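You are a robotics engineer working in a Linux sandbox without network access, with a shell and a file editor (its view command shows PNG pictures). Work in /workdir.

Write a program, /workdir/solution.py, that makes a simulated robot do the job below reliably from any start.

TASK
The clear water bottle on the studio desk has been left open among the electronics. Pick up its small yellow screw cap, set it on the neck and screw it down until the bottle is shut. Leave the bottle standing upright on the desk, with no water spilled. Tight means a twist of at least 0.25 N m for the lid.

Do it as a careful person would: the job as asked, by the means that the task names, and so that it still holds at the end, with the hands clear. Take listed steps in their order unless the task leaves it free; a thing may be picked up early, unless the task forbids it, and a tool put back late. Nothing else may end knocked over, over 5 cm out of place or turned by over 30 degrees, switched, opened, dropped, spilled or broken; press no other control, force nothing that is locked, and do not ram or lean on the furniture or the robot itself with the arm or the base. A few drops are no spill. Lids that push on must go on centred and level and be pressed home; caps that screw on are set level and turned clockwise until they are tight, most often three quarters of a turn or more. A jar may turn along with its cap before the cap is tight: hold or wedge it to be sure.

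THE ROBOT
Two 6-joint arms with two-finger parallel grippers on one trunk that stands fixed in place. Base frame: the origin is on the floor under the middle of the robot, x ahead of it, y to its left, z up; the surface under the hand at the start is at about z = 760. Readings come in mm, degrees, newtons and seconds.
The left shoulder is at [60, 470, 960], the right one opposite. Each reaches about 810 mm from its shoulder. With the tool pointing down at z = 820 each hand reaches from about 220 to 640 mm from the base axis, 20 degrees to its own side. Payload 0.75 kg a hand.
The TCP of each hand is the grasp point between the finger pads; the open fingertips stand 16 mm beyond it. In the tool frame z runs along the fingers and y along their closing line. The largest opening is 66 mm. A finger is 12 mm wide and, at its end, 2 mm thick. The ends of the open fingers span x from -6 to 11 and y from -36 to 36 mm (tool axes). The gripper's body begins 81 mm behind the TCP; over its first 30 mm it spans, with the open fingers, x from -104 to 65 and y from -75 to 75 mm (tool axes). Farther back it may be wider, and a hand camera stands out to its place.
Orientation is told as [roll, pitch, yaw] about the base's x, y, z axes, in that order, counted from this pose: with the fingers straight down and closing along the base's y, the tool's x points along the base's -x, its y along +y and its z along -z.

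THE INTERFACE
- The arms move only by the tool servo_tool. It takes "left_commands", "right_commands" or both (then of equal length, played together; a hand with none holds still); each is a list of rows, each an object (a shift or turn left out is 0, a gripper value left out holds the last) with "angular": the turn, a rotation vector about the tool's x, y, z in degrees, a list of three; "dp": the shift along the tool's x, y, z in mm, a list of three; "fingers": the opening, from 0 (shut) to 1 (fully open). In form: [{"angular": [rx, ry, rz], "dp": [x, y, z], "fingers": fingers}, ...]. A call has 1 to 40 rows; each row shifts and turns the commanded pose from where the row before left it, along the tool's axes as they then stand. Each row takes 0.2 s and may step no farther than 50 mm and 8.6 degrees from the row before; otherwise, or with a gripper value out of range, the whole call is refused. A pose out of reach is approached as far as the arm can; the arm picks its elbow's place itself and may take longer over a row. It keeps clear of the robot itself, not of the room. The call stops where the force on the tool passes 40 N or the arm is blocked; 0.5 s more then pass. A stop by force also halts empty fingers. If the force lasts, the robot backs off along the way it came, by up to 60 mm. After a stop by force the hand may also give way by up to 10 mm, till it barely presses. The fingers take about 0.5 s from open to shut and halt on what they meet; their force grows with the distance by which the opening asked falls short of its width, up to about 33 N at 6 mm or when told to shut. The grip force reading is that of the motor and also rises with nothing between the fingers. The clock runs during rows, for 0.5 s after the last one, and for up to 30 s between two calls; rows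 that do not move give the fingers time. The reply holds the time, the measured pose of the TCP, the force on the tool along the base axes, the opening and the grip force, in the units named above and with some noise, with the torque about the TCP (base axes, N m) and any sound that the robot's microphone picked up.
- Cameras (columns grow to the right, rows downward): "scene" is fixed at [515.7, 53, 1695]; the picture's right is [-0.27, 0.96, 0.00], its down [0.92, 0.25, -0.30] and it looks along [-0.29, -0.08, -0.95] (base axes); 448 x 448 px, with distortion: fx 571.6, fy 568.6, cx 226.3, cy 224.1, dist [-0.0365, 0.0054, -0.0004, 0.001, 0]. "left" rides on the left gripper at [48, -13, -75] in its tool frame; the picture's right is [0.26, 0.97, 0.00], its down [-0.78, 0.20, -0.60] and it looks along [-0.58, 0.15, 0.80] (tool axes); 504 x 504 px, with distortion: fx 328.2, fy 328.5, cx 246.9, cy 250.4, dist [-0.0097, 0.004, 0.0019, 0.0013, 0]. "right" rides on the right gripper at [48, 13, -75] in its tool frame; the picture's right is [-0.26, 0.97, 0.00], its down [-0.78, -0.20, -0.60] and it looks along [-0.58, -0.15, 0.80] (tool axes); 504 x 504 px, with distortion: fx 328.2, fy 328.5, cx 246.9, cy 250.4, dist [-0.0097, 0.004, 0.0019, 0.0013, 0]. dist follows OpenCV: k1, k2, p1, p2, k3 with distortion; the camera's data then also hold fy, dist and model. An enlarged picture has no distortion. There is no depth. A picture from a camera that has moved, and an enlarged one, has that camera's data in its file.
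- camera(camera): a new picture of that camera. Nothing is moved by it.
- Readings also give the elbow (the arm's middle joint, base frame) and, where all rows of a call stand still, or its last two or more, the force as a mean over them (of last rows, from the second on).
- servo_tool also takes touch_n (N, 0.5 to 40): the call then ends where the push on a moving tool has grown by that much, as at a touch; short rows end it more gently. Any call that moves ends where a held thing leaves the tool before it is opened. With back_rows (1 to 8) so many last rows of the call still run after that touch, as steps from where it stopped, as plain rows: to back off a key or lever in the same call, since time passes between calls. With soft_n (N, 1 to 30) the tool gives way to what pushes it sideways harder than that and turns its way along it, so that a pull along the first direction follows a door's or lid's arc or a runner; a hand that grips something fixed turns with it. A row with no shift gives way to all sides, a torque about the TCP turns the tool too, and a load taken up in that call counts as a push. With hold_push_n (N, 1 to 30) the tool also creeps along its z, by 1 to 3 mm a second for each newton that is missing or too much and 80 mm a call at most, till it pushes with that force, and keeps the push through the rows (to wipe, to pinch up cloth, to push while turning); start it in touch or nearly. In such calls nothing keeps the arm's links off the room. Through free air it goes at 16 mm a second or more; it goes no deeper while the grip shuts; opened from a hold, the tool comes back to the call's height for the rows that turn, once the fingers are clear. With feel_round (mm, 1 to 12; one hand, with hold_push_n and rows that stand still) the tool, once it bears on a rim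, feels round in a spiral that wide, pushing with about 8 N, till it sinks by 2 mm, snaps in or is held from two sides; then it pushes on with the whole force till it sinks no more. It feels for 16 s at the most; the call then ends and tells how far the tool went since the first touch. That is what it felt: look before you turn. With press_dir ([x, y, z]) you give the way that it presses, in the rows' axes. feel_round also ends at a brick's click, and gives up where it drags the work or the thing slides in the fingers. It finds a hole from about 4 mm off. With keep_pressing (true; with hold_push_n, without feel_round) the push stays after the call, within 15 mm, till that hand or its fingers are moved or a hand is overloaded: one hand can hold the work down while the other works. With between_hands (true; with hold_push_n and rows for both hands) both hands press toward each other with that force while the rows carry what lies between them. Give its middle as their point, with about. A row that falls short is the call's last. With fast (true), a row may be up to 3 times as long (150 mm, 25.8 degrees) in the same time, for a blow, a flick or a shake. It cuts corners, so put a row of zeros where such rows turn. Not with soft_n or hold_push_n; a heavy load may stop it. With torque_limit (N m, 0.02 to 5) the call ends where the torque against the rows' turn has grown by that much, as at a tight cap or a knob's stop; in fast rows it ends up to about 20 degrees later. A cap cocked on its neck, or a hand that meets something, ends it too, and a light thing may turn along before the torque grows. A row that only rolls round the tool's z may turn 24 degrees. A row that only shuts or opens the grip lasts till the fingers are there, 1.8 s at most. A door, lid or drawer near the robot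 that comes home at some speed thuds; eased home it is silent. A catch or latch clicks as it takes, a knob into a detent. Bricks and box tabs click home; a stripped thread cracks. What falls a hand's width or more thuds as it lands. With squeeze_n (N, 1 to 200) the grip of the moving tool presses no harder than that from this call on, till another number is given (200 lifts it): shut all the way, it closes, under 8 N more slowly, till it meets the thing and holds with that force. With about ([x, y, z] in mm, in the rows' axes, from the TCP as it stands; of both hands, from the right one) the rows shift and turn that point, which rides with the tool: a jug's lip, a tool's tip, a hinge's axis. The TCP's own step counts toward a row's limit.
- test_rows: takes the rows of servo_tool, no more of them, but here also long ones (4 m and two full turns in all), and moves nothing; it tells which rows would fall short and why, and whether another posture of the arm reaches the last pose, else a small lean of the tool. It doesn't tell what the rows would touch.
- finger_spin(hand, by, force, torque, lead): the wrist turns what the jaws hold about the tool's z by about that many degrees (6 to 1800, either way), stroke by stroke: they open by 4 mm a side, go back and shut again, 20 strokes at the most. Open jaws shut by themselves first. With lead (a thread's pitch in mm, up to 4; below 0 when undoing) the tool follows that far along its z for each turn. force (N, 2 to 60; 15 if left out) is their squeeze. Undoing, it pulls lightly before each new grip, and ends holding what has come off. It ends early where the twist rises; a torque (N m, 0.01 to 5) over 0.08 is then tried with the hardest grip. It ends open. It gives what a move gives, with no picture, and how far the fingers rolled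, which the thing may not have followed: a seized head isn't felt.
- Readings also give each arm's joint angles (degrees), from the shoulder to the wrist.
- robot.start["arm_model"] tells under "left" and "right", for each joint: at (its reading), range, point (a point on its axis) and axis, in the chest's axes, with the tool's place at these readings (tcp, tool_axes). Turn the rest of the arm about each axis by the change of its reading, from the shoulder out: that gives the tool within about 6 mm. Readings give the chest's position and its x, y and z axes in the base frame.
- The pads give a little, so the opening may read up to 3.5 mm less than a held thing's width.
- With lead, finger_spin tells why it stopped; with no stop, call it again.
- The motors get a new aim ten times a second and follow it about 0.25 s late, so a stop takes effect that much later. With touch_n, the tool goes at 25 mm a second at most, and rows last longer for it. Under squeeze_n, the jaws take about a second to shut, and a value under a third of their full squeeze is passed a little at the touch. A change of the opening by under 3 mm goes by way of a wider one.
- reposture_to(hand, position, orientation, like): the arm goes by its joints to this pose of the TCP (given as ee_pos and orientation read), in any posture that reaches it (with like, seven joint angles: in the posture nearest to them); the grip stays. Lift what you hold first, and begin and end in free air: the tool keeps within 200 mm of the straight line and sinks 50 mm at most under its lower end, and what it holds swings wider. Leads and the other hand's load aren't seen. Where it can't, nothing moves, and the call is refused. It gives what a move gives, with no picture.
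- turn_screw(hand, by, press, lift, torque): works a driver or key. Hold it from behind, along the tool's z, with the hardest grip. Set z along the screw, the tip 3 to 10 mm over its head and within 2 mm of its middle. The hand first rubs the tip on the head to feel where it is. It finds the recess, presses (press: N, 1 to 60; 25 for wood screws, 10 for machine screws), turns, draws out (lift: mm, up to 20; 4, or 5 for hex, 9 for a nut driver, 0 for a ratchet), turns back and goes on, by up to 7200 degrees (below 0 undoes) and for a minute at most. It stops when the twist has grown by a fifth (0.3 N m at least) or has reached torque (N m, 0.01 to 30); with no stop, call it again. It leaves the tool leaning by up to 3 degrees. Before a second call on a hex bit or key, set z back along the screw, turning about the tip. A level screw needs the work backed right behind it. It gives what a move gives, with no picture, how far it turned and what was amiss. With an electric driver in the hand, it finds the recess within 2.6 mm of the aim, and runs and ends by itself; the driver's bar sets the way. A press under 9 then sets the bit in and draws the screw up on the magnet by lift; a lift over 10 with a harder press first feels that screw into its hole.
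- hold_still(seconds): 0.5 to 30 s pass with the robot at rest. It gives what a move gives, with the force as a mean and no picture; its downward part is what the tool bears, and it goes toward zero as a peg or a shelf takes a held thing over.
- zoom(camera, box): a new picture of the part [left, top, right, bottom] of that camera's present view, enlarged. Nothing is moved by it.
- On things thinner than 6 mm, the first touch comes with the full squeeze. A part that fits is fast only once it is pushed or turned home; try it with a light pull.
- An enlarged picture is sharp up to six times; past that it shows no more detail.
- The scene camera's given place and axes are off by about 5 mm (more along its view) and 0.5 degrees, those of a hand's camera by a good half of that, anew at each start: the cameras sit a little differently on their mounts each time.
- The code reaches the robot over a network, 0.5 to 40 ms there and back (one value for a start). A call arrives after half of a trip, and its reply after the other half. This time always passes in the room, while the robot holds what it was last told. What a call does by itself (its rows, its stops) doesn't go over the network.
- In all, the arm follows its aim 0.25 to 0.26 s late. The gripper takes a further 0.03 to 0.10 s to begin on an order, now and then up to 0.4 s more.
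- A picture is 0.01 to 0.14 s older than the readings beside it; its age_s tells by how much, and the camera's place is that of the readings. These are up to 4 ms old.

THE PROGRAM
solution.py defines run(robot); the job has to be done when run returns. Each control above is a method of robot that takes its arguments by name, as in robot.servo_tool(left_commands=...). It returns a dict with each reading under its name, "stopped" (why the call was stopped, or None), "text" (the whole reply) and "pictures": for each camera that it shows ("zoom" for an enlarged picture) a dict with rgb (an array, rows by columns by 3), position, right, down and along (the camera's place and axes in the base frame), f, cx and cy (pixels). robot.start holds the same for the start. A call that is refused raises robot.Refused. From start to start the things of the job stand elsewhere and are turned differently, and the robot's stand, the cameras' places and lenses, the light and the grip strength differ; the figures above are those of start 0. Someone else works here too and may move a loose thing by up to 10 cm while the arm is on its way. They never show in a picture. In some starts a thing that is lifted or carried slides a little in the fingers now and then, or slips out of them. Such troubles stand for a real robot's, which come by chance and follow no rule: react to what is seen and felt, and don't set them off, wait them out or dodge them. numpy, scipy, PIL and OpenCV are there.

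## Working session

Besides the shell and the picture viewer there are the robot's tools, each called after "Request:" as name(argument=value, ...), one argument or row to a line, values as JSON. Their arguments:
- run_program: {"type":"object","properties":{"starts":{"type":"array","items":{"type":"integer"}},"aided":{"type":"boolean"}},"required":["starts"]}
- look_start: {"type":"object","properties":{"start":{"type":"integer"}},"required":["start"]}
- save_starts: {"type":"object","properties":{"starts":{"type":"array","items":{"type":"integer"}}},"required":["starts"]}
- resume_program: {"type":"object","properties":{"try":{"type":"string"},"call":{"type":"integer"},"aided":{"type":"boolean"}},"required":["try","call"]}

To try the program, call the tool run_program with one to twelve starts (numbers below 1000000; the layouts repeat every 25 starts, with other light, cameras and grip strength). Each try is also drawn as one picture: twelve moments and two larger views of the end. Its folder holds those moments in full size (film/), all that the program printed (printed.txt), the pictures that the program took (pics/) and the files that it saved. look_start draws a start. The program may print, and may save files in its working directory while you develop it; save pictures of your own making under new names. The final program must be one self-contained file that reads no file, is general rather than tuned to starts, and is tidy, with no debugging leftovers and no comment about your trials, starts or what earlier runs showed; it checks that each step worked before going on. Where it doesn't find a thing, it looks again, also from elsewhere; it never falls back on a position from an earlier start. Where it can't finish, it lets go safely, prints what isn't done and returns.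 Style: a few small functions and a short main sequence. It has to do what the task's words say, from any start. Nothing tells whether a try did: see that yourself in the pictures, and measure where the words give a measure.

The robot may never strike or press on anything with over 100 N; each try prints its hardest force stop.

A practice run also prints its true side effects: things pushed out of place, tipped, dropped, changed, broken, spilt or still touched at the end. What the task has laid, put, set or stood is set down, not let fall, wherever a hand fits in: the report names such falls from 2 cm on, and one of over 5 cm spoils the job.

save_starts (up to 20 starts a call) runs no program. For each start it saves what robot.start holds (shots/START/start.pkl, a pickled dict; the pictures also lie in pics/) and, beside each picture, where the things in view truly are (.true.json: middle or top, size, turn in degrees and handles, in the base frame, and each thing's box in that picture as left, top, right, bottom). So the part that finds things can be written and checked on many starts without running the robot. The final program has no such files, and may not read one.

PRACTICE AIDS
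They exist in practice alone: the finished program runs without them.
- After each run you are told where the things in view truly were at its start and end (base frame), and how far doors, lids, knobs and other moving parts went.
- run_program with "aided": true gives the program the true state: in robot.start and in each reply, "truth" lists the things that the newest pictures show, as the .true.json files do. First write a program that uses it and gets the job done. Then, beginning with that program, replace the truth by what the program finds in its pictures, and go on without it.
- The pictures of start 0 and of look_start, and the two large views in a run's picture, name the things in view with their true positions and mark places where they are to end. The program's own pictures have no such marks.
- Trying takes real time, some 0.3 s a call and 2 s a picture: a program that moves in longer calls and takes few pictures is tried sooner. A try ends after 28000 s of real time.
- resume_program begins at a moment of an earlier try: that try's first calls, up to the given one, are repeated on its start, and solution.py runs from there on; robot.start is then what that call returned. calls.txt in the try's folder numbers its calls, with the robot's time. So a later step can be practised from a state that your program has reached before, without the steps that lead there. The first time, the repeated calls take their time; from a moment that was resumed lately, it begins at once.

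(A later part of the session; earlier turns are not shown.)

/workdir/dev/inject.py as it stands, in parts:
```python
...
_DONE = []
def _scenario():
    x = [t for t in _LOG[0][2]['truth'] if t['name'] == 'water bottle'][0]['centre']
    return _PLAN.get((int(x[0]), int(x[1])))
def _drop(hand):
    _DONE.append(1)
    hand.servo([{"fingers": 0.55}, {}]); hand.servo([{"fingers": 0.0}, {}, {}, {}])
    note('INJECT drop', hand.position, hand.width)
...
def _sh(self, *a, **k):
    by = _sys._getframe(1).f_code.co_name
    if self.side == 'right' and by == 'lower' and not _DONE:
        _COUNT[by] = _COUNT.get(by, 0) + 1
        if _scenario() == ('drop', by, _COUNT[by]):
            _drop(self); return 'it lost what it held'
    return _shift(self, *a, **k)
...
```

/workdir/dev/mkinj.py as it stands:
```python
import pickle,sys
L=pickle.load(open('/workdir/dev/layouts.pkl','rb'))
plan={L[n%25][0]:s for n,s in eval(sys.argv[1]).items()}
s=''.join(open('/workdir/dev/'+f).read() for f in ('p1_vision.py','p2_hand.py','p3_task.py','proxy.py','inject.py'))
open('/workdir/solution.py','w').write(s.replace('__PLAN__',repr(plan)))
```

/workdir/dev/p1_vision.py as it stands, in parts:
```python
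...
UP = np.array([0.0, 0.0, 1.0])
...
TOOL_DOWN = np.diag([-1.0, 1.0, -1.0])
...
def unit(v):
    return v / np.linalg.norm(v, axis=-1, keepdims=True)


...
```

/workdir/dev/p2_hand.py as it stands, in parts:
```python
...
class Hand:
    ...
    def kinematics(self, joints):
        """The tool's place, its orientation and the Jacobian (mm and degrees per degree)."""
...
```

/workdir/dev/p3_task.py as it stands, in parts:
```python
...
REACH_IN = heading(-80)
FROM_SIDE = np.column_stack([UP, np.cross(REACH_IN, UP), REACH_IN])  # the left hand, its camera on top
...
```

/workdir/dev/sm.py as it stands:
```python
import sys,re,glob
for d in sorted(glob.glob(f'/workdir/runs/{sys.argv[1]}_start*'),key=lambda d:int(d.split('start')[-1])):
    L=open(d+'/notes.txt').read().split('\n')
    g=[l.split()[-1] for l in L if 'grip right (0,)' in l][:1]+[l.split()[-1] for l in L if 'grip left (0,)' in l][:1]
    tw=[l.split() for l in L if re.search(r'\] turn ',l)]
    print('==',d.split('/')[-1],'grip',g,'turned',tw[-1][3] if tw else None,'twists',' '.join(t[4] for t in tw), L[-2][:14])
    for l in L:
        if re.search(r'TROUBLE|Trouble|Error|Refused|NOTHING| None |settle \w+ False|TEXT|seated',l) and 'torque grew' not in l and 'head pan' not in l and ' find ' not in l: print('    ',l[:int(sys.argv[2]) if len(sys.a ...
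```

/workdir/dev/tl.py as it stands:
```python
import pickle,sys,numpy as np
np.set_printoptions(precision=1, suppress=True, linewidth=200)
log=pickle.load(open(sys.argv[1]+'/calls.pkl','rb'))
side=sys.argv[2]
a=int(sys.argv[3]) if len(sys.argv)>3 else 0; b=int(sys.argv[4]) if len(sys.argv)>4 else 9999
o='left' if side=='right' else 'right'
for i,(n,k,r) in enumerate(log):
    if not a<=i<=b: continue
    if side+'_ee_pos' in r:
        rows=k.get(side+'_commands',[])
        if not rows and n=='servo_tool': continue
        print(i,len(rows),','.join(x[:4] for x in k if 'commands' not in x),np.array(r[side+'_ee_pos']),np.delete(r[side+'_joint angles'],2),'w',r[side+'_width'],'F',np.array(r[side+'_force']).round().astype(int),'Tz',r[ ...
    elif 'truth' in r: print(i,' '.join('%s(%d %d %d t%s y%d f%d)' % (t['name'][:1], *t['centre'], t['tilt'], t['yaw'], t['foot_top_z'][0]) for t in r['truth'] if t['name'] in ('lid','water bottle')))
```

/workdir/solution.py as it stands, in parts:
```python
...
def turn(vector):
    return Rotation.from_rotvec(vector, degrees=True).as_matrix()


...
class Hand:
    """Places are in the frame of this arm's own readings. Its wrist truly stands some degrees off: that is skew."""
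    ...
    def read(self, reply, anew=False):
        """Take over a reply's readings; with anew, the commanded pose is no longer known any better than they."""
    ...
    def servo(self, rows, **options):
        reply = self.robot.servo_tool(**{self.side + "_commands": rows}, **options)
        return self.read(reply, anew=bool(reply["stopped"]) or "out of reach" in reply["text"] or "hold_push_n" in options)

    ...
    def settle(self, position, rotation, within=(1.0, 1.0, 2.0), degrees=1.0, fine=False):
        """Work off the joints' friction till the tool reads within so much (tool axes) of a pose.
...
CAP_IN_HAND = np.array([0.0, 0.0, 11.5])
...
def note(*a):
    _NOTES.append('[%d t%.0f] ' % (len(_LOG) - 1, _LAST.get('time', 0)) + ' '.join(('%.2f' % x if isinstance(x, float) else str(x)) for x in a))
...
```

```bash
cd /workdir; python3 dev/sm.py 020 170; head -12 runs/020_start78/notes.txt | cut -c1-200; head -24 runs/020_start78/calls.txt | tr '\n' ';'; echo; grep -E "INJECT|grip_cap|touch" runs/020_start{89,81}/notes.txt | cut -d: -f2 | cut -c1-200
```

```text
== 020_start78 grip ['25.00', '24.60'] turned 167.10 twists 0.11 0.02 0.05 -0.21 0.41 0.42 0.38 0.37 0.41 0.42 0.50 [151 t170]   r
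     [13 t13] TROUBLE it found no way there; nothing moved w(438 72 866 t0 y-157 f760) l(490 -170 766 t0 y-90 f760)
     [123 t125] seated [ 1.6 -3.9 15.8] pulled [-0.9 -0.5  0.6] 30.30
== 020_start81 grip ['32.60', '33.50'] turned 144.00 twists 0.06 0.05 0.04 -0.14 0.43 0.49 [124 t138]   r
     [90 t93] seated [ 5.5 -7.5 23. ] pulled [-0.5 -0.3  4.6] 30.40
== 020_start89 grip ['25.00', '24.80'] turned 146.30 twists 0.05 0.14 0.07 -0.23 0.41 0.50 [302 t302]   r
     [103 t102] seated [-3.3 -2.4 20.3] pulled [-3.3  1.5 36.7] 32.10
     [106 t107]   held_cap r c None tool [-0.5 -0.3 16.3] c 0.67 sh [46, 49, 46] | w(403 -114 867 t0 y-119 f760) l(409 -108 999 t22 y-88 f985)
     [106 t107] TROUBLE the right hand lost sight of the cap w(403 -114 867 t0 y-119 f760) l(409 -108 999 t22 y-88 f985)
     [262 t255] seated [-5.3 -2.6 13.8] pulled [-1.1 -0.8  0.3] 30.00
     [283 t273]   settle right False 16 err [-1.6 -0.  -0.6] [ 1.2 -1.1 -0.2] at [ 410.6 -108.4  981.6] q [  45.6   31.3   59.4    0.8   90.1 -165.6]
== 020_start90 grip ['31.90', '32.30'] turned 142.20 twists 0.09 0.14 0.08 -0.12 0.49 [177 t187]   r
     [15 t15]   reach_bottle l b None tool [-50.8  34.6 203.1] c 0.27 sh [32, 37, 24] | w(369 10 866 t0 y172 f760) l(390 -120 766 t0 y-90 f760)
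     [15 t15] TROUBLE the left hand lost sight of the bottle w(369 10 866 t0 y172 f760) l(390 -120 766 t0 y-90 f760)
     [143 t145] seated [ 0.2 -1.  18.1] pulled [-0.4  0.2  0.2] 30.00
== 020_start92 grip ['32.60', '32.70'] turned 165.10 twists 0.12 0.11 0.08 0.39 0.44 0.45 [145 t155]   r
     [54 t49]   settle right False 16 err [ 0.5 -0.2 -0.7] [ 0.4 -0.4  0. ] at [ 439.  -115.5  776.6] q [ 43.   45.8  74.2   0.2  59.2 -47.1]
     [115 t112] seated [ 2.2 -4.5 17.4] pulled [-1.3 -0.5  0.4] 30.10
[5 t6]   find r b [437.5  68.5 964. ] tool [-257.7  -36.6  113.1] tilt [0.8 0.9] skew [ 0.9 -0.8  0. ] c 0.91 sh [96, 97, 97] | w(438 72 866 t0 y-157 f760) l(490 -170 766 t0 y-90 f760)
[12 t9]   find r c [ 490.2 -168.1  765. ] tool [-23.4 -91.  305.7] c 0.91 sh [94, 94, 94] | w(438 72 866 t0 y-157 f760) l(490 -170 766 t0 y-90 f760)
[12 t9] INJECT shift ('shift', 'cap', (30, -25))
[13 t13] TROUBLE it found no way there; nothing moved w(438 72 866 t0 y-157 f760) l(490 -170 766 t0 y-90 f760)
[14 t14]   grip right (66,) {} 66.00 force 0.00
[18 t21]   grip left (66,) {} 66.30 force 0.00
[23 t25]   find r b [438.2  67.9 963.4] tool [-260.4  -37.6  109.9] tilt [ 0.1 -0. ] skew [ 0.9 -0.8  0. ] c 0.84 sh [96, 96, 96] | w(438 72 866 t0 y-157 f760) l(490 -170 766 t0 y-90 f760)
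[30 t27]   find r c [ 490.5 -168.9  764.6] tool [-22.1 -91.5 306.7] c 0.91 sh [95, 96, 96] | w(438 72 866 t0 y-157 f760) l(490 -170 766 t0 y-90 f760)
[33 t35]   reach_bottle l b [442.4  65.9 930.3] tool [-135.8   -4.6  132.2] c 0.57 sh [44, 77, 44] | w(438 72 866 t0 y-157 f760) l(490 -170 766 t0 y-90 f760)
[35 t38]   reach_bottle l b [430.   63.1 947.1] tool [-63.5   6.5 100.4] tilt [-4.2 -5.2] skew [-5.2  4.2  0. ] c 0.78 sh [98, 98, 98] | w(438 72 866 t0 y-157 f760) l(490 -170 766 t0 y-90 f760)
[37 t40]   close_in l b [431.7  62.9 945.9] tool [-31.8  -5.8  28.4] tilt [-0.2  0.1] skew [-5.1  4.4  0. ] c 0.79 sh [97, 97, 97] | w(438 72 866 t0 y-157 f760) l(490 -170 766 t0 y-90 f760)
[42 t44]   find r b [438.   68.  962.6] tool [-261.2  -40.6  112.5] tilt [-0.  -0.2] skew [ 0.6 -0.8  0. ] c 0.86 sh [94, 94, 94] | w(438 72 866 t0 y-157 f760) l(490 -170 766 t0 y-90 f760)
1 2.3 s reposture_to;2 3.5 s servo_tool;3 6.5 s servo_tool;4 6.5 s zoom;5 6.9 s zoom;6 8.1 s servo_tool;7 8.9 s servo_tool;8 8.9 s zoom;9 9.3 s zoom;10 10.0 s zoom;11 10.3 s zoom;12 10.6 s zoom;13 12.8 s servo_tool;14 14.0 s servo_tool;15 15.6 s servo_tool;16 18.0 s servo_tool;17 19.8 s servo_tool;18 20.9 s servo_tool;19 21.7 s reposture_to;20 22.4 s servo_tool;21 25.0 s servo_tool;22 25.0 s zoom;23 25.3 s zoom;24 26.6 s servo_tool;
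[52 t47]   grip_cap r c [ 439.5 -118.2  765.7] tool [-0.1  0.8 11.1] c 0.89 sh [95, 95, 95] | w(356 49 866 t0 y-120 f760) l(440 -120 766 t0 y-90 f760)
[101 t92] INJECT drop [ 403.8 -110.7  988.7] 32.10
[101 t92] touch [ 0.2  0.7 18.7] [ 403.8 -110.7  988.7]
[214 t200]   grip_cap r c [ 414.9 -314.1  766.2] tool [ 0.2 -0.5 11. ] c 0.93 sh [95, 95, 95] | w(402 -114 866 t0 y-119 f760) l(415 -316 766 t0 y-90 f760)
[260 t246] touch [ 0.1 -0.4 15. ] [ 411.5 -106.4  982.4]
[267 t260]   grip_cap r c [ 409.1 -109.   970.7] tool [-3.6 -1.5 11.3] c 0.81 sh [81, 81, 82] | w(409 -111 867 t1 y-119 f760) l(410 -110 972 t1 y150 f965)
[284 t273]   grip_cap r c [ 408.7 -109.3  970.7] tool [-1.8 -0.1 11. ] c 0.82 sh [77, 77, 77] | w(409 -111 867 t0 y-119 f760) l(410 -110 972 t0 y150 f965)
[287 t274]   grip_cap r c [ 408.6 -109.4  970.7] tool [ 0.5  0.7 10.7] c 0.84 sh [82, 82, 82] | w(409 -111 867 t0 y-119 f760) l(410 -110 972 t0 y150 f965)
[37 t36]   grip_cap r c [ 342.2 -123.5  766.5] tool [-0.8 -0.2 11.1] c 0.92 sh [96, 96, 96] | w(427 29 866 t0 y-151 f760) l(340 -120 766 t0 y-90 f760)
[88 t84] INJECT drop [ 415.6 -110.4  989.2] 30.40
[88 t84] touch [-0.4  1.4 22.1] [ 415.6 -110.4  989.2]
[99 t102]   grip_cap r c [ 414.3 -113.5  971.1] tool [-2.8 -2.8 17.5] c 0.91 sh [88, 88, 88] | w(413 -111 867 t1 y-148 f760) l(414 -110 972 t1 y149 f965)
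[109 t110]   grip_cap r c [ 414.4 -113.5  971.6] tool [-0.   0.8 10.4] c 0.93 sh [88, 88, 88] | w(413 -111 867 t1 y-148 f760) l(414 -110 972 t1 y149 f965)
```

```bash
cd /workdir; python3 - <<'E'
p='dev/inject.py'; s=open(p).read()
s=s.replace("""            _drop(self); return 'it lost what it held'""","""            self.servo([{"fingers": 0.6}, {}, {"dp": [0, 0, -15]}, {"dp": [0, 0, -15]}, {}]); _drop(self); return 'it lost what it held'""")
s+='''_lower = Hand.lower
def _lo(self, position, rotation, within):
    s = _scenario()
    if self.side == 'right' and not _DONE and s and s[0] == 'tilt':
        _DONE.append(1); R = turn(np.array(s[1], float)); note('INJECT tilt', s)
        position = position + rotation @ CAP_IN_HAND - R @ rotation @ CAP_IN_HAND; rotation = R @ rotation
        self.settle(np.r_[position[:2], self.position[2]], rotation, (2, 2, 3), 1.5)
    return _lower(self, position, rotation, within)
Hand.lower = _lo
'''
open(p,'w').write(s)
E
python3 dev/mkinj.py "{92:('tilt',(5,0,0)), 89:('tilt',(-8,0,0)), 81:('drop','lower',3), 90:('tilt',(11,0,0))}"; python3 -c "import ast;ast.parse(open('solution.py').read())"
```

```text
(no output)
```

Request:
run_program(
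  starts=[92,89,81,90],
  aided=true,
)

```text
start 92: the program ran to its end; ended at 156 s after 146 calls; force stops 0; side effects: none; picture: runs/021_start92/film.png
truly, at the start (base frame, mm): water bottle middle [350.0, 82.0, 866.0], turned -34.0 degrees; lid middle [440.0, -120.0, 766.0], turned -90.0 degrees
truly, at the end (base frame, mm): water bottle middle [425.0, -116.0, 866.0], turned -36.0 degrees; lid middle [425.0, -116.0, 970.0], turned -16.0 degrees; space bar middle [685.0, 26.0, 767.0], slid to -0.0 (shut 0.0, open 1.0); keypad full-stop key middle [688.0, -219.0, 767.0], slid to -0.0 (shut 0.0, open 1.0); keypad enter key middle [688.0, -238.0, 767.0], slid to -0.0 (shut 0.0, open 1.0); keypad zero key middle [688.0, -192.0, 767.0], slid to -0.0 (shut 0.0, open 1.0); right arrow key middle [687.0, -160.0, 767.0], slid to -0.0 (shut 0.0, open 1.0); alt key middle [683.0, 101.0, 767.0], slid to -0.0 (shut 0.0, open 1.0); down arrow key middle [687.0, -142.0, 767.0], slid to -0.0 (shut 0.0, open 1.0); letter b key middle [703.0, 40.0, 767.0], slid to -0.0 (shut 0.0, open 1.0); second control key middle [686.0, -97.0, 767.0], slid to -0.0 (shut 0.0, open 1.0); letter v key middle [702.0, 58.0, 767.0], slid to -0.0 (shut 0.0, open 1.0); left arrow key middle [687.0, -124.0, 767.0], slid to -0.0 (shut 0.0, open 1.0); fn key middle [683.0, 124.0, 767.0], slid to -0.0 (shut 0.0, open 1.0); keypad three key middle [706.0, -219.0, 767.0], slid to -0.0 (shut 0.0, open 1.0); keypad two key middle [706.0, -201.0, 767.0], slid to -0.0 (shut 0.0, open 1.0)
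truly, parts that move: keypad zero key slides from 0 (shut) to 1 (open) mm: -0 at the start, -0 to -0 on the way, -0 at the end; right arrow key slides from 0 (shut) to 1 (open) mm: -0 at the start, -0 to -0 on the way, -0 at the end; keypad full-stop key slides from 0 (shut) to 1 (open) mm: -0 at the start, -0 to -0 on the way, -0 at the end; down arrow key slides from 0 (shut) to 1 (open) mm: -0 at the start, -0 to -0 on the way, -0 at the end; keypad enter key slides from 0 (shut) to 1 (open) mm: -0 at the start, -0 to -0 on the way, -0 at the end; left arrow key slides from 0 (shut) to 1 (open) mm: -0 at the start, -0 to -0 on the way, -0 at the end; second control key slides from 0 (shut) to 1 (open) mm: -0 at the start, -0 to -0 on the way, -0 at the end; keypad one key slides from 0 (shut) to 1 (open) mm: -0 at the start, -0 to -0 on the way, -0 at the end
The bottle is shut and stands upright; the last twist read 0.52 N m.

start 89: the program ran to its end; ended at 178 s after 142 calls; force stops 0; side effects: none; picture: runs/021_start89/film.png
truly, at the start (base frame, mm): water bottle middle [356.0, 49.0, 866.0], turned -120.0 degrees; lid middle [440.0, -120.0, 766.0], turned -90.0 degrees
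truly, at the end (base frame, mm): water bottle middle [395.0, -122.0, 866.0], turned -117.0 degrees; lid middle [395.0, -122.0, 970.0], turned 10.0 degrees; keypad full-stop key middle [688.0, -219.0, 767.0], slid to -0.0 (shut 0.0, open 1.0); keypad zero key middle [688.0, -192.0, 767.0], slid to -0.0 (shut 0.0, open 1.0); right arrow key middle [687.0, -160.0, 767.0], slid to -0.0 (shut 0.0, open 1.0); down arrow key middle [687.0, -142.0, 767.0], slid to -0.0 (shut 0.0, open 1.0); left arrow key middle [687.0, -124.0, 767.0], slid to -0.0 (shut 0.0, open 1.0); keypad three key middle [706.0, -219.0, 767.0], slid to -0.0 (shut 0.0, open 1.0); keypad one key middle [706.0, -183.0, 767.0], slid to -0.0 (shut 0.0, open 1.0); second control key middle [686.0, -97.0, 767.0], slid to -0.0 (shut 0.0, open 1.0); space bar middle [685.0, 26.0, 767.0], slid to -0.0 (shut 0.0, open 1.0); up arrow key middle [705.0, -142.0, 767.0], slid to -0.0 (shut 0.0, open 1.0); second alt key middle [686.0, -49.0, 767.0], slid to -0.0 (shut 0.0, open 1.0); menu key middle [686.0, -72.0, 767.0], slid to -0.0 (shut 0.0, open 1.0); alt key middle [683.0, 101.0, 767.0], slid to -0.0 (shut 0.0, open 1.0); letter n key middle [703.0, 22.0, 767.0], slid to -0.0 (shut 0.0, open 1.0)
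truly, parts that move: keypad zero key slides from 0 (shut) to 1 (open) mm: -0 at the start, -0 to -0 on the way, -0 at the end; right arrow key slides from 0 (shut) to 1 (open) mm: -0 at the start, -0 to -0 on the way, -0 at the end; keypad full-stop key slides from 0 (shut) to 1 (open) mm: -0 at the start, -0 to -0 on the way, -0 at the end; down arrow key slides from 0 (shut) to 1 (open) mm: -0 at the start, -0 to -0 on the way, -0 at the end; keypad enter key slides from 0 (shut) to 1 (open) mm: -0 at the start, -0 to -0 on the way, -0 at the end; left arrow key slides from 0 (shut) to 1 (open) mm: -0 at the start, -0 to -0 on the way, -0 at the end; second control key slides from 0 (shut) to 1 (open) mm: -0 at the start, -0 to -0 on the way, -0 at the end; keypad one key slides from 0 (shut) to 1 (open) mm: -0 at the start, -0 to -0 on the way, -0 at the end
The bottle is shut and stands upright; the last twist read 0.49 N m.

start 81: the program ran to its end; ended at 278 s after 459 calls; force stops 0; side effects: water/cap is still touched; picture: runs/021_start81/film.png
truly, at the start (base frame, mm): water bottle middle [427.0, 29.0, 866.0], turned -151.0 degrees; lid middle [340.0, -120.0, 766.0], turned -90.0 degrees; alt key middle [583.0, 101.0, 767.0], slid to -0.0 (shut 0.0, open 1.0); fn key middle [583.0, 124.0, 767.0], slid to -0.0 (shut 0.0, open 1.0); control key middle [583.0, 149.0, 767.0], slid to -0.0 (shut 0.0, open 1.0)
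truly, at the end (base frame, mm): water bottle middle [417.0, -109.0, 866.0], turned -148.0 degrees; cassette middle [290.0, -780.0, 766.0], turned -83.0 degrees; cassette middle [410.0, -790.0, 766.0], turned -102.0 degrees; backup drive middle [550.0, -825.0, 765.0], turned -82.0 degrees; menu click button middle [560.0, -529.0, 776.0], slid to -0.0 (shut 0.0, open 1.0); trackball ball middle [603.0, -495.0, 795.0], turned -90.0 degrees; main click button middle [556.0, -467.0, 776.0], slid to -0.0 (shut 0.0, open 1.0); sticky notes middle [250.0, 560.0, 765.0], turned -78.0 degrees; headphone plug middle [452.0, 560.0, 767.0], turned -90.0 degrees; control key middle [583.0, 149.0, 767.0], slid to -0.0 (shut 0.0, open 1.0); trackball middle [598.0, -498.0, 776.0], turned -88.0 degrees; fn key middle [583.0, 124.0, 767.0], slid to -0.0 (shut 0.0, open 1.0); shift key middle [601.0, 143.0, 767.0], slid to -0.0 (shut 0.0, open 1.0)
truly, parts that move: alt key slides from 0 (shut) to 1 (open) mm: -0 at the start, -0 to -0 on the way, -0 at the end; fn key slides from 0 (shut) to 1 (open) mm: -0 at the start, -0 to -0 on the way, -0 at the end; control key slides from 0 (shut) to 1 (open) mm: -0 at the start, -0 to -0 on the way, -0 at the end; shift key slides from 0 (shut) to 1 (open) mm: -0 at the start, -0 to -0 on the way, -0 at the end; second control key slides from 0 (shut) to 1 (open) mm: -0 at the start, -0 to -0 on the way, -0 at the end; menu key slides from 0 (shut) to 1 (open) mm: -0 at the start, -0 to -0 on the way, -0 at the end; left arrow key slides from 0 (shut) to 1 (open) mm: -0 at the start, -0 to -0 on the way, -0 at the end; second alt key slides from 0 (shut) to 1 (open) mm: -0 at the start, -0 to -0 on the way, -0 at the end
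Starting over: the right hand lost sight of the capped neck.
Starting over: the cap is not to be seen.
Starting over: the cap is not to be seen.
Starting over: the cap is not to be seen.
Starting over: the cap is not to be seen.
Not done: the cap is not on the bottle.

start 90: the program ran to its end; ended at 205 s after 176 calls; force stops 0; side effects: none; picture: runs/021_start90/film.png
truly, at the start (base frame, mm): water bottle middle [369.0, 10.0, 866.0], turned 172.0 degrees; lid middle [390.0, -120.0, 766.0], turned -90.0 degrees; keypad full-stop key middle [638.0, -219.0, 767.0], slid to -0.0 (shut 0.0, open 1.0); keypad enter key middle [638.0, -237.0, 767.0], slid to -0.0 (shut 0.0, open 1.0); keypad zero key middle [638.0, -192.0, 767.0], slid to -0.0 (shut 0.0, open 1.0); right arrow key middle [637.0, -160.0, 767.0], slid to -0.0 (shut 0.0, open 1.0); down arrow key middle [637.0, -142.0, 767.0], slid to -0.0 (shut 0.0, open 1.0); left arrow key middle [637.0, -124.0, 767.0], slid to -0.0 (shut 0.0, open 1.0); keypad three key middle [656.0, -219.0, 767.0], slid to -0.0 (shut 0.0, open 1.0); keypad tab key middle [656.0, -237.0, 767.0], slid to -0.0 (shut 0.0, open 1.0); keypad two key middle [656.0, -201.0, 767.0], slid to -0.0 (shut 0.0, open 1.0); keypad one key middle [656.0, -183.0, 767.0], slid to -0.0 (shut 0.0, open 1.0); second control key middle [636.0, -96.0, 767.0], slid to -0.0 (shut 0.0, open 1.0); up arrow key middle [655.0, -142.0, 767.0], slid to -0.0 (shut 0.0, open 1.0)
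truly, at the end (base frame, mm): water bottle middle [394.0, -100.0, 866.0], turned 173.0 degrees; lid middle [394.0, -100.0, 970.0], turned 9.0 degrees; keypad zero key middle [638.0, -192.0, 767.0], slid to -0.0 (shut 0.0, open 1.0); keypad full-stop key middle [638.0, -219.0, 767.0], slid to -0.0 (shut 0.0, open 1.0); right arrow key middle [637.0, -160.0, 767.0], slid to -0.0 (shut 0.0, open 1.0); keypad enter key middle [638.0, -237.0, 767.0], slid to -0.0 (shut 0.0, open 1.0); down arrow key middle [637.0, -142.0, 767.0], slid to -0.0 (shut 0.0, open 1.0); left arrow key middle [637.0, -124.0, 767.0], slid to -0.0 (shut 0.0, open 1.0); keypad one key middle [656.0, -183.0, 767.0], slid to -0.0 (shut 0.0, open 1.0); keypad two key middle [656.0, -201.0, 767.0], slid to -0.0 (shut 0.0, open 1.0); second control key middle [636.0, -96.0, 767.0], slid to -0.0 (shut 0.0, open 1.0); keypad three key middle [656.0, -219.0, 767.0], slid to -0.0 (shut 0.0, open 1.0); keypad tab key middle [656.0, -237.0, 767.0], slid to -0.0 (shut 0.0, open 1.0); up arrow key middle [655.0, -142.0, 767.0], slid to -0.0 (shut 0.0, open 1.0); menu key middle [636.0, -71.0, 767.0], slid to -0.0 (shut 0.0, open 1.0); space bar middle [635.0, 26.0, 767.0], slid to -0.0 (shut 0.0, open 1.0)
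truly, parts that move: keypad full-stop key slides from 0 (shut) to 1 (open) mm: -0 at the start, -0 to -0 on the way, -0 at the end; keypad enter key slides from 0 (shut) to 1 (open) mm: -0 at the start, -0 to -0 on the way, -0 at the end; keypad zero key slides from 0 (shut) to 1 (open) mm: -0 at the start, -0 to -0 on the way, -0 at the end; right arrow key slides from 0 (shut) to 1 (open) mm: -0 at the start, -0 to -0 on the way, -0 at the end; down arrow key slides from 0 (shut) to 1 (open) mm: -0 at the start, -0 to -0 on the way, -0 at the end; left arrow key slides from 0 (shut) to 1 (open) mm: -0 at the start, -0 to -0 on the way, -0 at the end; keypad three key slides from 0 (shut) to 1 (open) mm: -0 at the start, -0 to -0 on the way, -0 at the end; keypad tab key slides from 0 (shut) to 1 (open) mm: -0 at the start, -0 to -0 on the way, -0 at the end
The bottle is shut and stands upright; the last twist read 0.53 N m.
```

```bash
cd /workdir; python3 dev/sm.py 021 170 | grep -v "to be seen"; grep -E "INJECT|grip_cap|touch|held_cap" runs/021_start{81,90}/notes.txt | cut -d: -f2 | cut -c1-200
```

```text
== 021_start81 grip ['32.20', '32.70'] turned None twists  [459 t278]   g
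     [104 t100]    TEXT servo_tool ['heard: thud']
     [106 t101]    TEXT servo_tool ['heard: thud']
     [115 t108]   settle right False 16 err [-0.   0.2  0.1] [-0.2  0.2 -0.1] at [ 420.6 -111.1  985.9] q [  44.3   33.3   55.3    1.3   93.  -165.1]
     [116 t108]   grip_cap r c None tool [-1.2  1.8  9.8] c 0.33 sh [38, 38, 38] | w(418 -110 867 t0 y-148 f760)
     [116 t108] TROUBLE the right hand lost sight of the capped neck w(418 -110 867 t0 y-148 f760)
== 021_start89 grip ['25.00', '25.20'] turned 139.70 twists 0.11 0.10 0.10 -0.15 0.49 [142 t178]   r
     [94 t95] seated [-5.9 -1.2 16.7] pulled [-0.8  0.3 31.6] 30.00
     [110 t130]    TEXT servo_tool ['the right tool went since the first touch: [2.6, 2.4, -0.8]']
     [112 t139] seated [-1.   2.3 13.1] pulled [-0.8  0.5  0.3] 29.90
== 021_start90 grip ['31.80', '31.80'] turned 143.00 twists 0.15 0.19 0.11 0.14 -0.22 0.53 [176 t205]   r
     [120 t117] seated [ 0.7 -1.5 19. ] pulled [-0.8  0.3 29.6] 29.90
     [133 t148]    TEXT servo_tool ['the right tool went since the first touch: [4.5, 3.0, -0.4]']
     [135 t157] seated [ 3.4  1.2 16.6] pulled [0.4 0.2 0.1] 29.90
== 021_start92 grip ['32.60', '33.00'] turned 169.10 twists 0.08 0.12 0.10 0.40 0.42 0.52 [146 t156]   r
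     [100 t101] seated [ 1.3 -5.2 15.9] pulled [-1.4 -0.7  0.3] 30.30
     [130 t126]   settle right False 16 err [-0.2 -0.5  1. ] [ 0.6 -0.2 -0.3] at [ 418.2 -115.   983.6] q [  46.1   28.6   63.7   -3.4   85.2 -161.6]
[42 t40]   grip_cap r c [ 342.1 -123.6  766.7] tool [-0.2 -0.6 10.7] c 0.92 sh [95, 95, 95] | w(427 29 866 t0 y-151 f760) l(340 -120 766 t0 y-90 f760)
[45 t43]   held_cap r c [ 336.  -129.5  783.7] tool [-0.3  0.2 10.2] c 0.76 sh [76, 76, 76] | w(427 29 866 t0 y-151 f760) l(334 -126 784 t2 y-90 f777)
[87 t80]   held_cap r c [ 410.4 -219.7 1020.9] tool [-0.2  0.   9.8] c 0.77 sh [81, 80, 80] | w(417 -109 867 t0 y-148 f760) l(410 -218 1021 t1 y-91 f1014)
[91 t83]   held_cap r c [ 418.1 -101.1 1001.2] tool [-0.2  0.1  9.8] c 0.80 sh [82, 82, 82] | w(417 -109 867 t0 y-148 f760) l(416 -99 1001 t1 y-91 f994)
[97 t92] INJECT drop [ 420.  -112.1 1020.5] 0.00
[97 t92] touch [-0.7 -0.4 53.4] [ 420.  -112.1 1020.5]
[116 t108]   grip_cap r c None tool [-1.2  1.8  9.8] c 0.33 sh [38, 38, 38] | w(418 -110 867 t0 y-148 f760)
[62 t54]   grip_cap r c [ 389.2 -115.3  766.3] tool [-0.8  0.8 11.8] c 0.86 sh [95, 95, 95] | w(374 56 866 t0 y174 f760) l(390 -120 766 t0 y-90 f760)
[65 t57]   held_cap r c [ 384.1 -122.6  779. ] tool [-1.4  0.2  9.9] c 0.61 sh [74, 74, 74] | w(374 56 866 t0 y174 f760) l(384 -127 779 t3 y-90 f772)
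[99 t89]   held_cap r c [ 392.7 -201.9 1022.4] tool [-1.3  0.1  9.7] c 0.72 sh [77, 77, 77] | w(397 -98 866 t0 y171 f760) l(390 -202 1022 t1 y-88 f1015)
[104 t93]   held_cap r c [400.4 -89.2 996. ] tool [-1.3  0.1  9.7] c 0.74 sh [77, 77, 77] | w(397 -98 867 t0 y171 f760) l(399 -91 996 t1 y-88 f989)
[105 t93] INJECT tilt ('tilt', (11, 0, 0))
[118 t107] touch [ 0.5 -0.5 16.5] [400.9 -99.6 982.8]
[123 t122]   held_cap r c [ 401.4  -88.6 1001.5] tool [-1.3  0.1  9.8] c 0.74 sh [76, 77, 76] | w(397 -98 867 t0 y171 f760) l(400 -90 1001 t1 y-87 f995)
[132 t132] touch [-0.8  0.1 15.4] [399.7 -97.5 982.6]
[133 t148]    TEXT servo_tool ['the right tool went since the first touch
[149 t170]   grip_cap r c [397.6 -98.  971.3] tool [-6.8 -1.  10.8] c 0.74 sh [80, 80, 80] | w(396 -98 867 t0 y173 f760) l(397 -98 972 t0 y152 f965)
[161 t178]   grip_cap r c [397.3 -98.3 971.6] tool [ 0.2 -0.5 11.7] c 0.84 sh [77, 77, 77] | w(396 -99 866 t0 y173 f760) l(396 -99 972 t0 y152 f965)
```

```bash
cd /workdir; python3 dev/tl.py runs/021_start81 right 92 116 | cut -c1-150; ls runs/021_start81/film
```

```text
92 w(417 -109 867 t0 y-148 f760) l(416 -99 1000 t1 y-91 f994)
93 3 hold,pres [ 419.7 -109.4  989.4] [ 44.7  34.9  52.    1.1  96.2 -45.5] w 29.9 F [17 18  8] Tz -0.02 ow 34.7 
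94 3 hold,pres [ 419.8 -109.6  989.6] [ 44.5  33.   55.2   1.5  92.9 -45.8] w 29.9 F [17 19 10] Tz -0.05 ow 34.7 
95 5  [ 419.3 -111.4 1016.4] [ 44.3  33.1  49.8   1.5  98.1 -45.7] w 40.0 F [-8 -7 -9] Tz 0.04 ow 34.7 
96 2  [ 419.8 -112.1 1020.1] [ 44.2  33.1  49.1   1.5  98.8 -45.7] w 35.7 F [-10  -9  -9] Tz -0.03 ow 34.7 
97 4  [ 420.  -112.1 1020.5] [ 44.2  33.1  49.1   1.5  98.8 -45.7] w 0.0 F [-8 -8 -7] Tz -0.03 ow 34.7 
98 3 sque [ 419.9 -112.4 1020.6] [ 44.2  33.1  49.1   1.5  98.9 -45.7] w 49.9 F [ -9 -10  -6] Tz 0.02 ow 34.7 
99 6  [ 421.9 -113.2 1021.7] [  44.    33.1   48.8    1.4   98.8 -164.4] w 49.9 F [-7 -6 -6] Tz -0.01 ow 34.7 
100 4  [ 422.6 -111.3  997.2] [  44.2   33.    53.7    1.4   94.1 -165.8] w 49.9 F [3 3 6] Tz -0.04 ow 34.7 
101 2  [ 419.5 -110.5  986. ] [  44.5   32.9   55.8    1.3   92.5 -165. ] w 49.9 F [3 2 6] Tz 0.01 ow 34.7 
102 1  [ 419.4 -110.4  984.8] [  44.5   33.    56.     1.3   92.4 -165. ] w 49.9 F [0 0 6] Tz -0.03 ow 34.7 
103 1  [ 420.1 -110.9  984.4] [  44.4   33.    56.     1.3   92.4 -165.1] w 49.9 F [-6 -4  2] Tz -0.04 ow 34.7 
104 1  [ 420.4 -111.5  984. ] [  44.3   33.1   56.     1.3   92.4 -165.1] w 49.9 F [-11 -11  -4] Tz -0.07 ow 34.7 
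105 1  [ 420.6 -112.   984.1] [  44.1   33.2   55.8    1.6   92.7 -165.1] w 49.9 F [-4 -3  2] Tz 0.03 ow 34.7 
106 1  [ 420.8 -112.1  984.2] [  44.1   33.2   55.8    1.6   92.7 -165.1] w 49.9 F [-5 -5 -1] Tz 0.02 ow 34.7 
107 1  [ 421.5 -112.2  984. ] [  44.2   33.2   55.8    1.3   92.5 -165.1] w 49.9 F [4 4 4] Tz 0.05 ow 34.7 
108 1  [ 420.3 -110.7  987.6] [  44.4   33.2   55.1    1.3   93.2 -165. ] w 49.9 F [-15 -15  -6] Tz -0.04 ow 34.7 
109 1  [ 420.5 -110.7  988.4] [  44.4   33.2   54.9    1.3   93.3 -165.1] w 49.9 F [-2 -3  2] Tz -0.03 ow 34.7 
110 1  [ 421.8 -110.8  988.2] [  44.3   33.2   54.9    1.3   93.  -165.3] w 49.9 F [-1 -1  3] Tz -0.01 ow 34.7 
111 1  [ 421.2 -111.5  983.6] [  44.3   33.2   55.8    1.3   92.5 -165.2] w 49.9 F [4 4 5] Tz 0.03 ow 34.7 
112 1  [ 421.2 -112.   983.4] [  44.2   33.2   55.8    1.3   92.5 -165. ] w 49.9 F [-4 -3  0] Tz 0.06 ow 34.7 
113 1  [ 419.4 -112.   983.6] [  44.2   33.3   55.8    1.6   92.9 -165. ] w 49.9 F [-14 -13  -7] Tz -0.06 ow 34.7 
114 1  [ 421.3 -111.1  988.6] [  44.3   33.3   54.8    1.4   93.4 -165.1] w 49.9 F [-16 -16  -8] Tz -0.07 ow 34.7 
115 1  [ 420.6 -111.1  985.9] [  44.3   33.3   55.3    1.3   93.  -165.1] w 49.9 F [6 6 5] Tz 0.02 ow 34.7 
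116 w(418 -110 867 t0 y-148 f760)
00_0s.png
01_18s.png
02_41s.png
03_58s.png
04_75s.png
05_91s.png
06_116s.png
07_137s.png
08_164s.png
09_193s.png
10_240s.png
11_278s.png
```

```bash
cd /workdir; cat > dev/swing.py <<'E'
import pickle,sys,glob,numpy as np
src=''.join(open('/workdir/dev/'+f).read() for f in ('p1_vision.py','p2_hand.py','p3_task.py'))
exec(src)
np.set_printoptions(precision=0, suppress=True, linewidth=200)
for d in sorted(sum([glob.glob(f'/workdir/runs/{r}_start*') for r in sys.argv[1:]],[])):
    log=pickle.load(open(d+'/calls.pkl','rb'))
    class R: start=log[0][2]
    L=Hand(R,'left'); prev=R.start; t=0
    for n,k,r in log[1:]:
        if n=='reposture_to' and k['like'][-1]<-90:
            a=np.array(prev['left_joint angles'])[L.JOINTS]; b=np.array(k['like'])[L.JOINTS]
            P=np.array([L.kinematics(a+(b-a)*s)[0] for s in np.linspace(0,1,30)])
            u=unit(P[-1]-P[0]); s=np.clip((P-P[0])@u,0,np.linalg.norm(P[-1]-P[0])); dev=np.linalg.norm(P-P[0]-s[:,None]*u,axis=1).max()
            print(d[-11:],a,b,'dev %.0f'%dev,'sink %.0f'%(min(P[0,2],P[-1,2])-P[:,2].min()),'dur %.1f'%(r['time']-prev['time']), 'got',np.array(r['left_joint angles'])[L.JOINTS]-b)
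        if 'left_joint angles' in r: prev=r
E
python3 dev/swing.py 018 020 | cut -c1-190
```

```text
018_start25 [32. -6. 93. -0. 95. 32.] [  18.   11.  115.  -73.  -68. -129.] dev 161 sink 9 dur 3.9 got [ 0.  0. -0.  0.  0. -0.]
018_start26 [32. -6. 93.  0. 95. 32.] [  20.   -4.  134.  -69.  -67. -134.] dev 176 sink 16 dur 3.8 got [ 0.  0. -0. -0.  1.  1.]
018_start27 [32. -6. 93. -0. 95. 32.] [  20.   -6.  137.  -69.  -68. -135.] dev 173 sink 15 dur 3.9 got [ 0.  2. -0. -1.  1.  1.]
018_start28 [32. -6. 93. -0. 95. 32.] [  13.    6.  122.  -75.  -72. -130.] dev 167 sink 10 dur 4.0 got [ 0.  0. -0. -0.  0.  0.]
018_start29 [32. -6. 93.  0. 95. 32.] [  18.    6.  122.  -72.  -68. -132.] dev 169 sink 10 dur 3.9 got [0. 0. 0. 0. 1. 0.]
018_start30 [32. -6. 93.  0. 95. 32.] [  30.    8.  119.  -63.  -59. -135.] dev 161 sink 15 dur 3.7 got [ 0.  0. -0. -0.  1.  0.]
018_start31 [32. -6. 93.  0. 95. 32.] [  21.    6.  122.  -69.  -66. -133.] dev 168 sink 12 dur 3.9 got [ 0.  0. -0.  0.  0.  0.]
018_start33 [32. -6. 93.  0. 95. 32.] [  22.   -3.  133.  -68.  -66. -135.] dev 173 sink 16 dur 3.9 got [ 0.  2.  0. -0.  1.  0.]
018_start35 [32. -6. 93. -0. 95. 32.] [  20.    0.  129.  -70.  -67. -134.] dev 175 sink 14 dur 3.9 got [ 0.  0. -0. -0.  0.  1.]
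018_start36 [32. -6. 93. -0. 95. 32.] [  23.    4.  124.  -68.  -65. -133.] dev 169 sink 13 dur 3.8 got [ 0.  0. -0. -0.  0.  1.]
018_start37 [32. -6. 93.  0. 95. 32.] [  25.    4.  125.  -66.  -64. -135.] dev 167 sink 13 dur 3.8 got [ 0.  0. -0. -0.  1.  0.]
018_start47 [32. -6. 93.  0. 95. 32.] [  18.   16.  107.  -73.  -67. -127.] dev 154 sink 6 dur 3.9 got [ 0.  0. -0.  0.  1.  0.]
020_start78 [32. -6. 93. -0. 94. 32.] [  14.    6.  121.  -75.  -72. -130.] dev 165 sink 8 dur 4.0 got [ 0.  0. -0. -0.  0.  0.]
020_start81 [32. -6. 93.  0. 95. 32.] [  21.    6.  122.  -69.  -66. -132.] dev 168 sink 11 dur 3.9 got [ 0.  0. -0. -0.  1.  0.]
020_start89 [32. -6. 93.  0. 95. 32.] [  21.   -4.  134.  -69.  -67. -134.] dev 175 sink 16 dur 3.9 got [ 0.  1. -0. -0.  0.  0.]
020_start89 [32. -6. 92.  1. 96. 31.] [  42.   16.  108.  -54.  -49. -136.] dev 154 sink 15 dur 3.6 got [-0.  0. -0.  0.  0.  0.]
020_start90 [32. -6. 93.  0. 95. 32.] [  16.    4.  124.  -73.  -70. -132.] dev 171 sink 10 dur 3.9 got [ 0.  0.  0. -0.  1.  0.]
020_start90 [32. -7. 93.  0. 95. 32.] [  28.   -0.  130.  -63.  -61. -137.] dev 164 sink 11 dur 3.7 got [ 0.  0. -0.  0.  0. -0.]
020_start92 [32. -6. 93.  0. 95. 32.] [  -4.  -23.  152.  -86.  -86. -129.] dev 189 sink 6 dur 4.2 got [ 0.  1. -0. -0.  1.  1.]
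```

```bash
cd /workdir; cat dev/p1_vision.py dev/p2_hand.py dev/p3_task.py > solution.py; cat >> solution.py <<'E'

def run(robot):
    import pickle
    log = pickle.load(open('/workdir/runs/020_start78/calls.pkl', 'rb')) if 0 else None
    st = robot.start
    print([k for k in st if 'left' in k or 'arm' in k])
    q0 = st['left_joint angles']; print(q0, st['right_ee_pos'], st['left_ee_pos'])
    p0, o0 = st['left_ee_pos'], st['left_orientation']
    place = np.array([437.5, 68.5, 964.0])
    with warnings.catch_warnings():
        warnings.simplefilter("ignore")
        o = Rotation.from_matrix(FROM_SIDE @ TOOL_DOWN).as_euler("xyz", degrees=True).tolist()
    for d in ([0,0,0],[0,0,0],[0,0,0],[1,0,0],[0,1,0],[0,0,1],[-1,0,0],[0,-1,0],[0,0,-1],[3,3,3],[-3,3,3],[0,0,20]):
        try:
            r = robot.reposture_to(hand='left', position=(place - 130 * REACH_IN + 105 * UP + d).tolist(), orientation=o, like=[13.5, 6, 0, 121, -75, -72, -130])
            print(d, 'ok', r['left_joint angles'])
            robot.reposture_to(hand='left', position=[330, 300, 1090], orientation=[0, 0, 0], like=q0)
        except robot.Refused as e:
            print(d, 'refused', e)
E
```

```text
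(no output)
```

Request:
resume_program(
  try="020_start78",
  call=13,
  aided=true,
)

```text
start 78: the program ran to its end; ended at 109 s after 24 calls; force stops 0; side effects: none; picture: runs/022_start78/film.png
truly, at the start (base frame, mm): water bottle middle [438.0, 72.0, 866.0], turned -157.0 degrees; lid middle [490.0, -170.0, 766.0], turned -90.0 degrees
truly, at the end (base frame, mm): water bottle middle [438.0, 72.0, 866.0], turned -157.0 degrees; lid middle [490.0, -170.0, 766.0], turned -90.0 degrees; sticky notes middle [400.0, 510.0, 765.0], turned -78.0 degrees; main click button middle [706.0, -517.0, 776.0], slid to -0.0 (shut 0.0, open 1.0); keypad enter key middle [738.0, -288.0, 767.0], slid to -0.0 (shut 0.0, open 1.0); keypad full-stop key middle [738.0, -269.0, 767.0], slid to -0.0 (shut 0.0, open 1.0); keypad zero key middle [738.0, -242.0, 767.0], slid to -0.0 (shut 0.0, open 1.0)
truly, parts that move: down arrow key slides from 0 (shut) to 1 (open) mm: -0 at the start, -0 to -0 on the way, -0 at the end; left arrow key slides from 0 (shut) to 1 (open) mm: -0 at the start, -0 to -0 on the way, -0 at the end; right arrow key slides from 0 (shut) to 1 (open) mm: -0 at the start, -0 to -0 on the way, -0 at the end; second control key slides from 0 (shut) to 1 (open) mm: -0 at the start, -0 to -0 on the way, -0 at the end; keypad zero key slides from 0 (shut) to 1 (open) mm: -0 at the start, -0 to -0 on the way, -0 at the end; menu key slides from 0 (shut) to 1 (open) mm: -0 at the start, -0 to -0 on the way, -0 at the end; main click button slides from 0 (shut) to 1 (open) mm: -0 at the start, -0 to -0 on the way, -0 at the end; keypad enter key slides from 0 (shut) to 1 (open) mm: -0 at the start, -0 to -0 on the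 way, -0 at the end
['left_ee_pos', 'left_orientation', 'left_force', 'left_wrist_torque', 'left_width', 'left_gripper_force', 'left_joint angles', 'left_elbow', 'arm_model']
[32.3, -6.1, 0.0, 93.2, -0.1, 94.6, 32.4] [432.5, -359.2, 1064.2] [331.4, 298.5, 1080.4]
[0, 0, 0] ok [13.8, 6.1, 0.0, 121.5, -75.0, -70.9, -129.9]
[0, 0, 0] ok [13.6, 6.5, 0.0, 121.1, -75.2, -71.5, -129.9]
[0, 0, 0] ok [13.7, 6.2, 0.0, 121.4, -75.0, -71.2, -130.0]
[1, 0, 0] ok [13.6, 6.2, 0.0, 121.2, -75.3, -71.0, -129.7]
[0, 1, 0] ok [13.4, 6.3, 0.0, 121.3, -75.5, -71.5, -129.8]
[0, 0, 1] ok [13.7, 6.0, 0.0, 121.2, -75.5, -71.0, -129.4]
[-1, 0, 0] ok [13.7, 6.0, 0.0, 121.6, -75.2, -70.8, -130.0]
[0, -1, 0] ok [13.8, 6.3, 0.0, 121.3, -75.0, -71.1, -130.0]
[0, 0, -1] ok [13.7, 6.2, 0.0, 121.4, -75.2, -70.9, -129.8]
[3, 3, 3] ok [13.1, 6.2, 0.0, 120.6, -75.9, -71.5, -128.9]
[-3, 3, 3] ok [13.2, 5.2, 0.0, 122.1, -75.5, -71.5, -129.5]
[0, 0, 20] ok [13.7, 3.9, 0.0, 119.9, -76.2, -70.0, -125.9]
```

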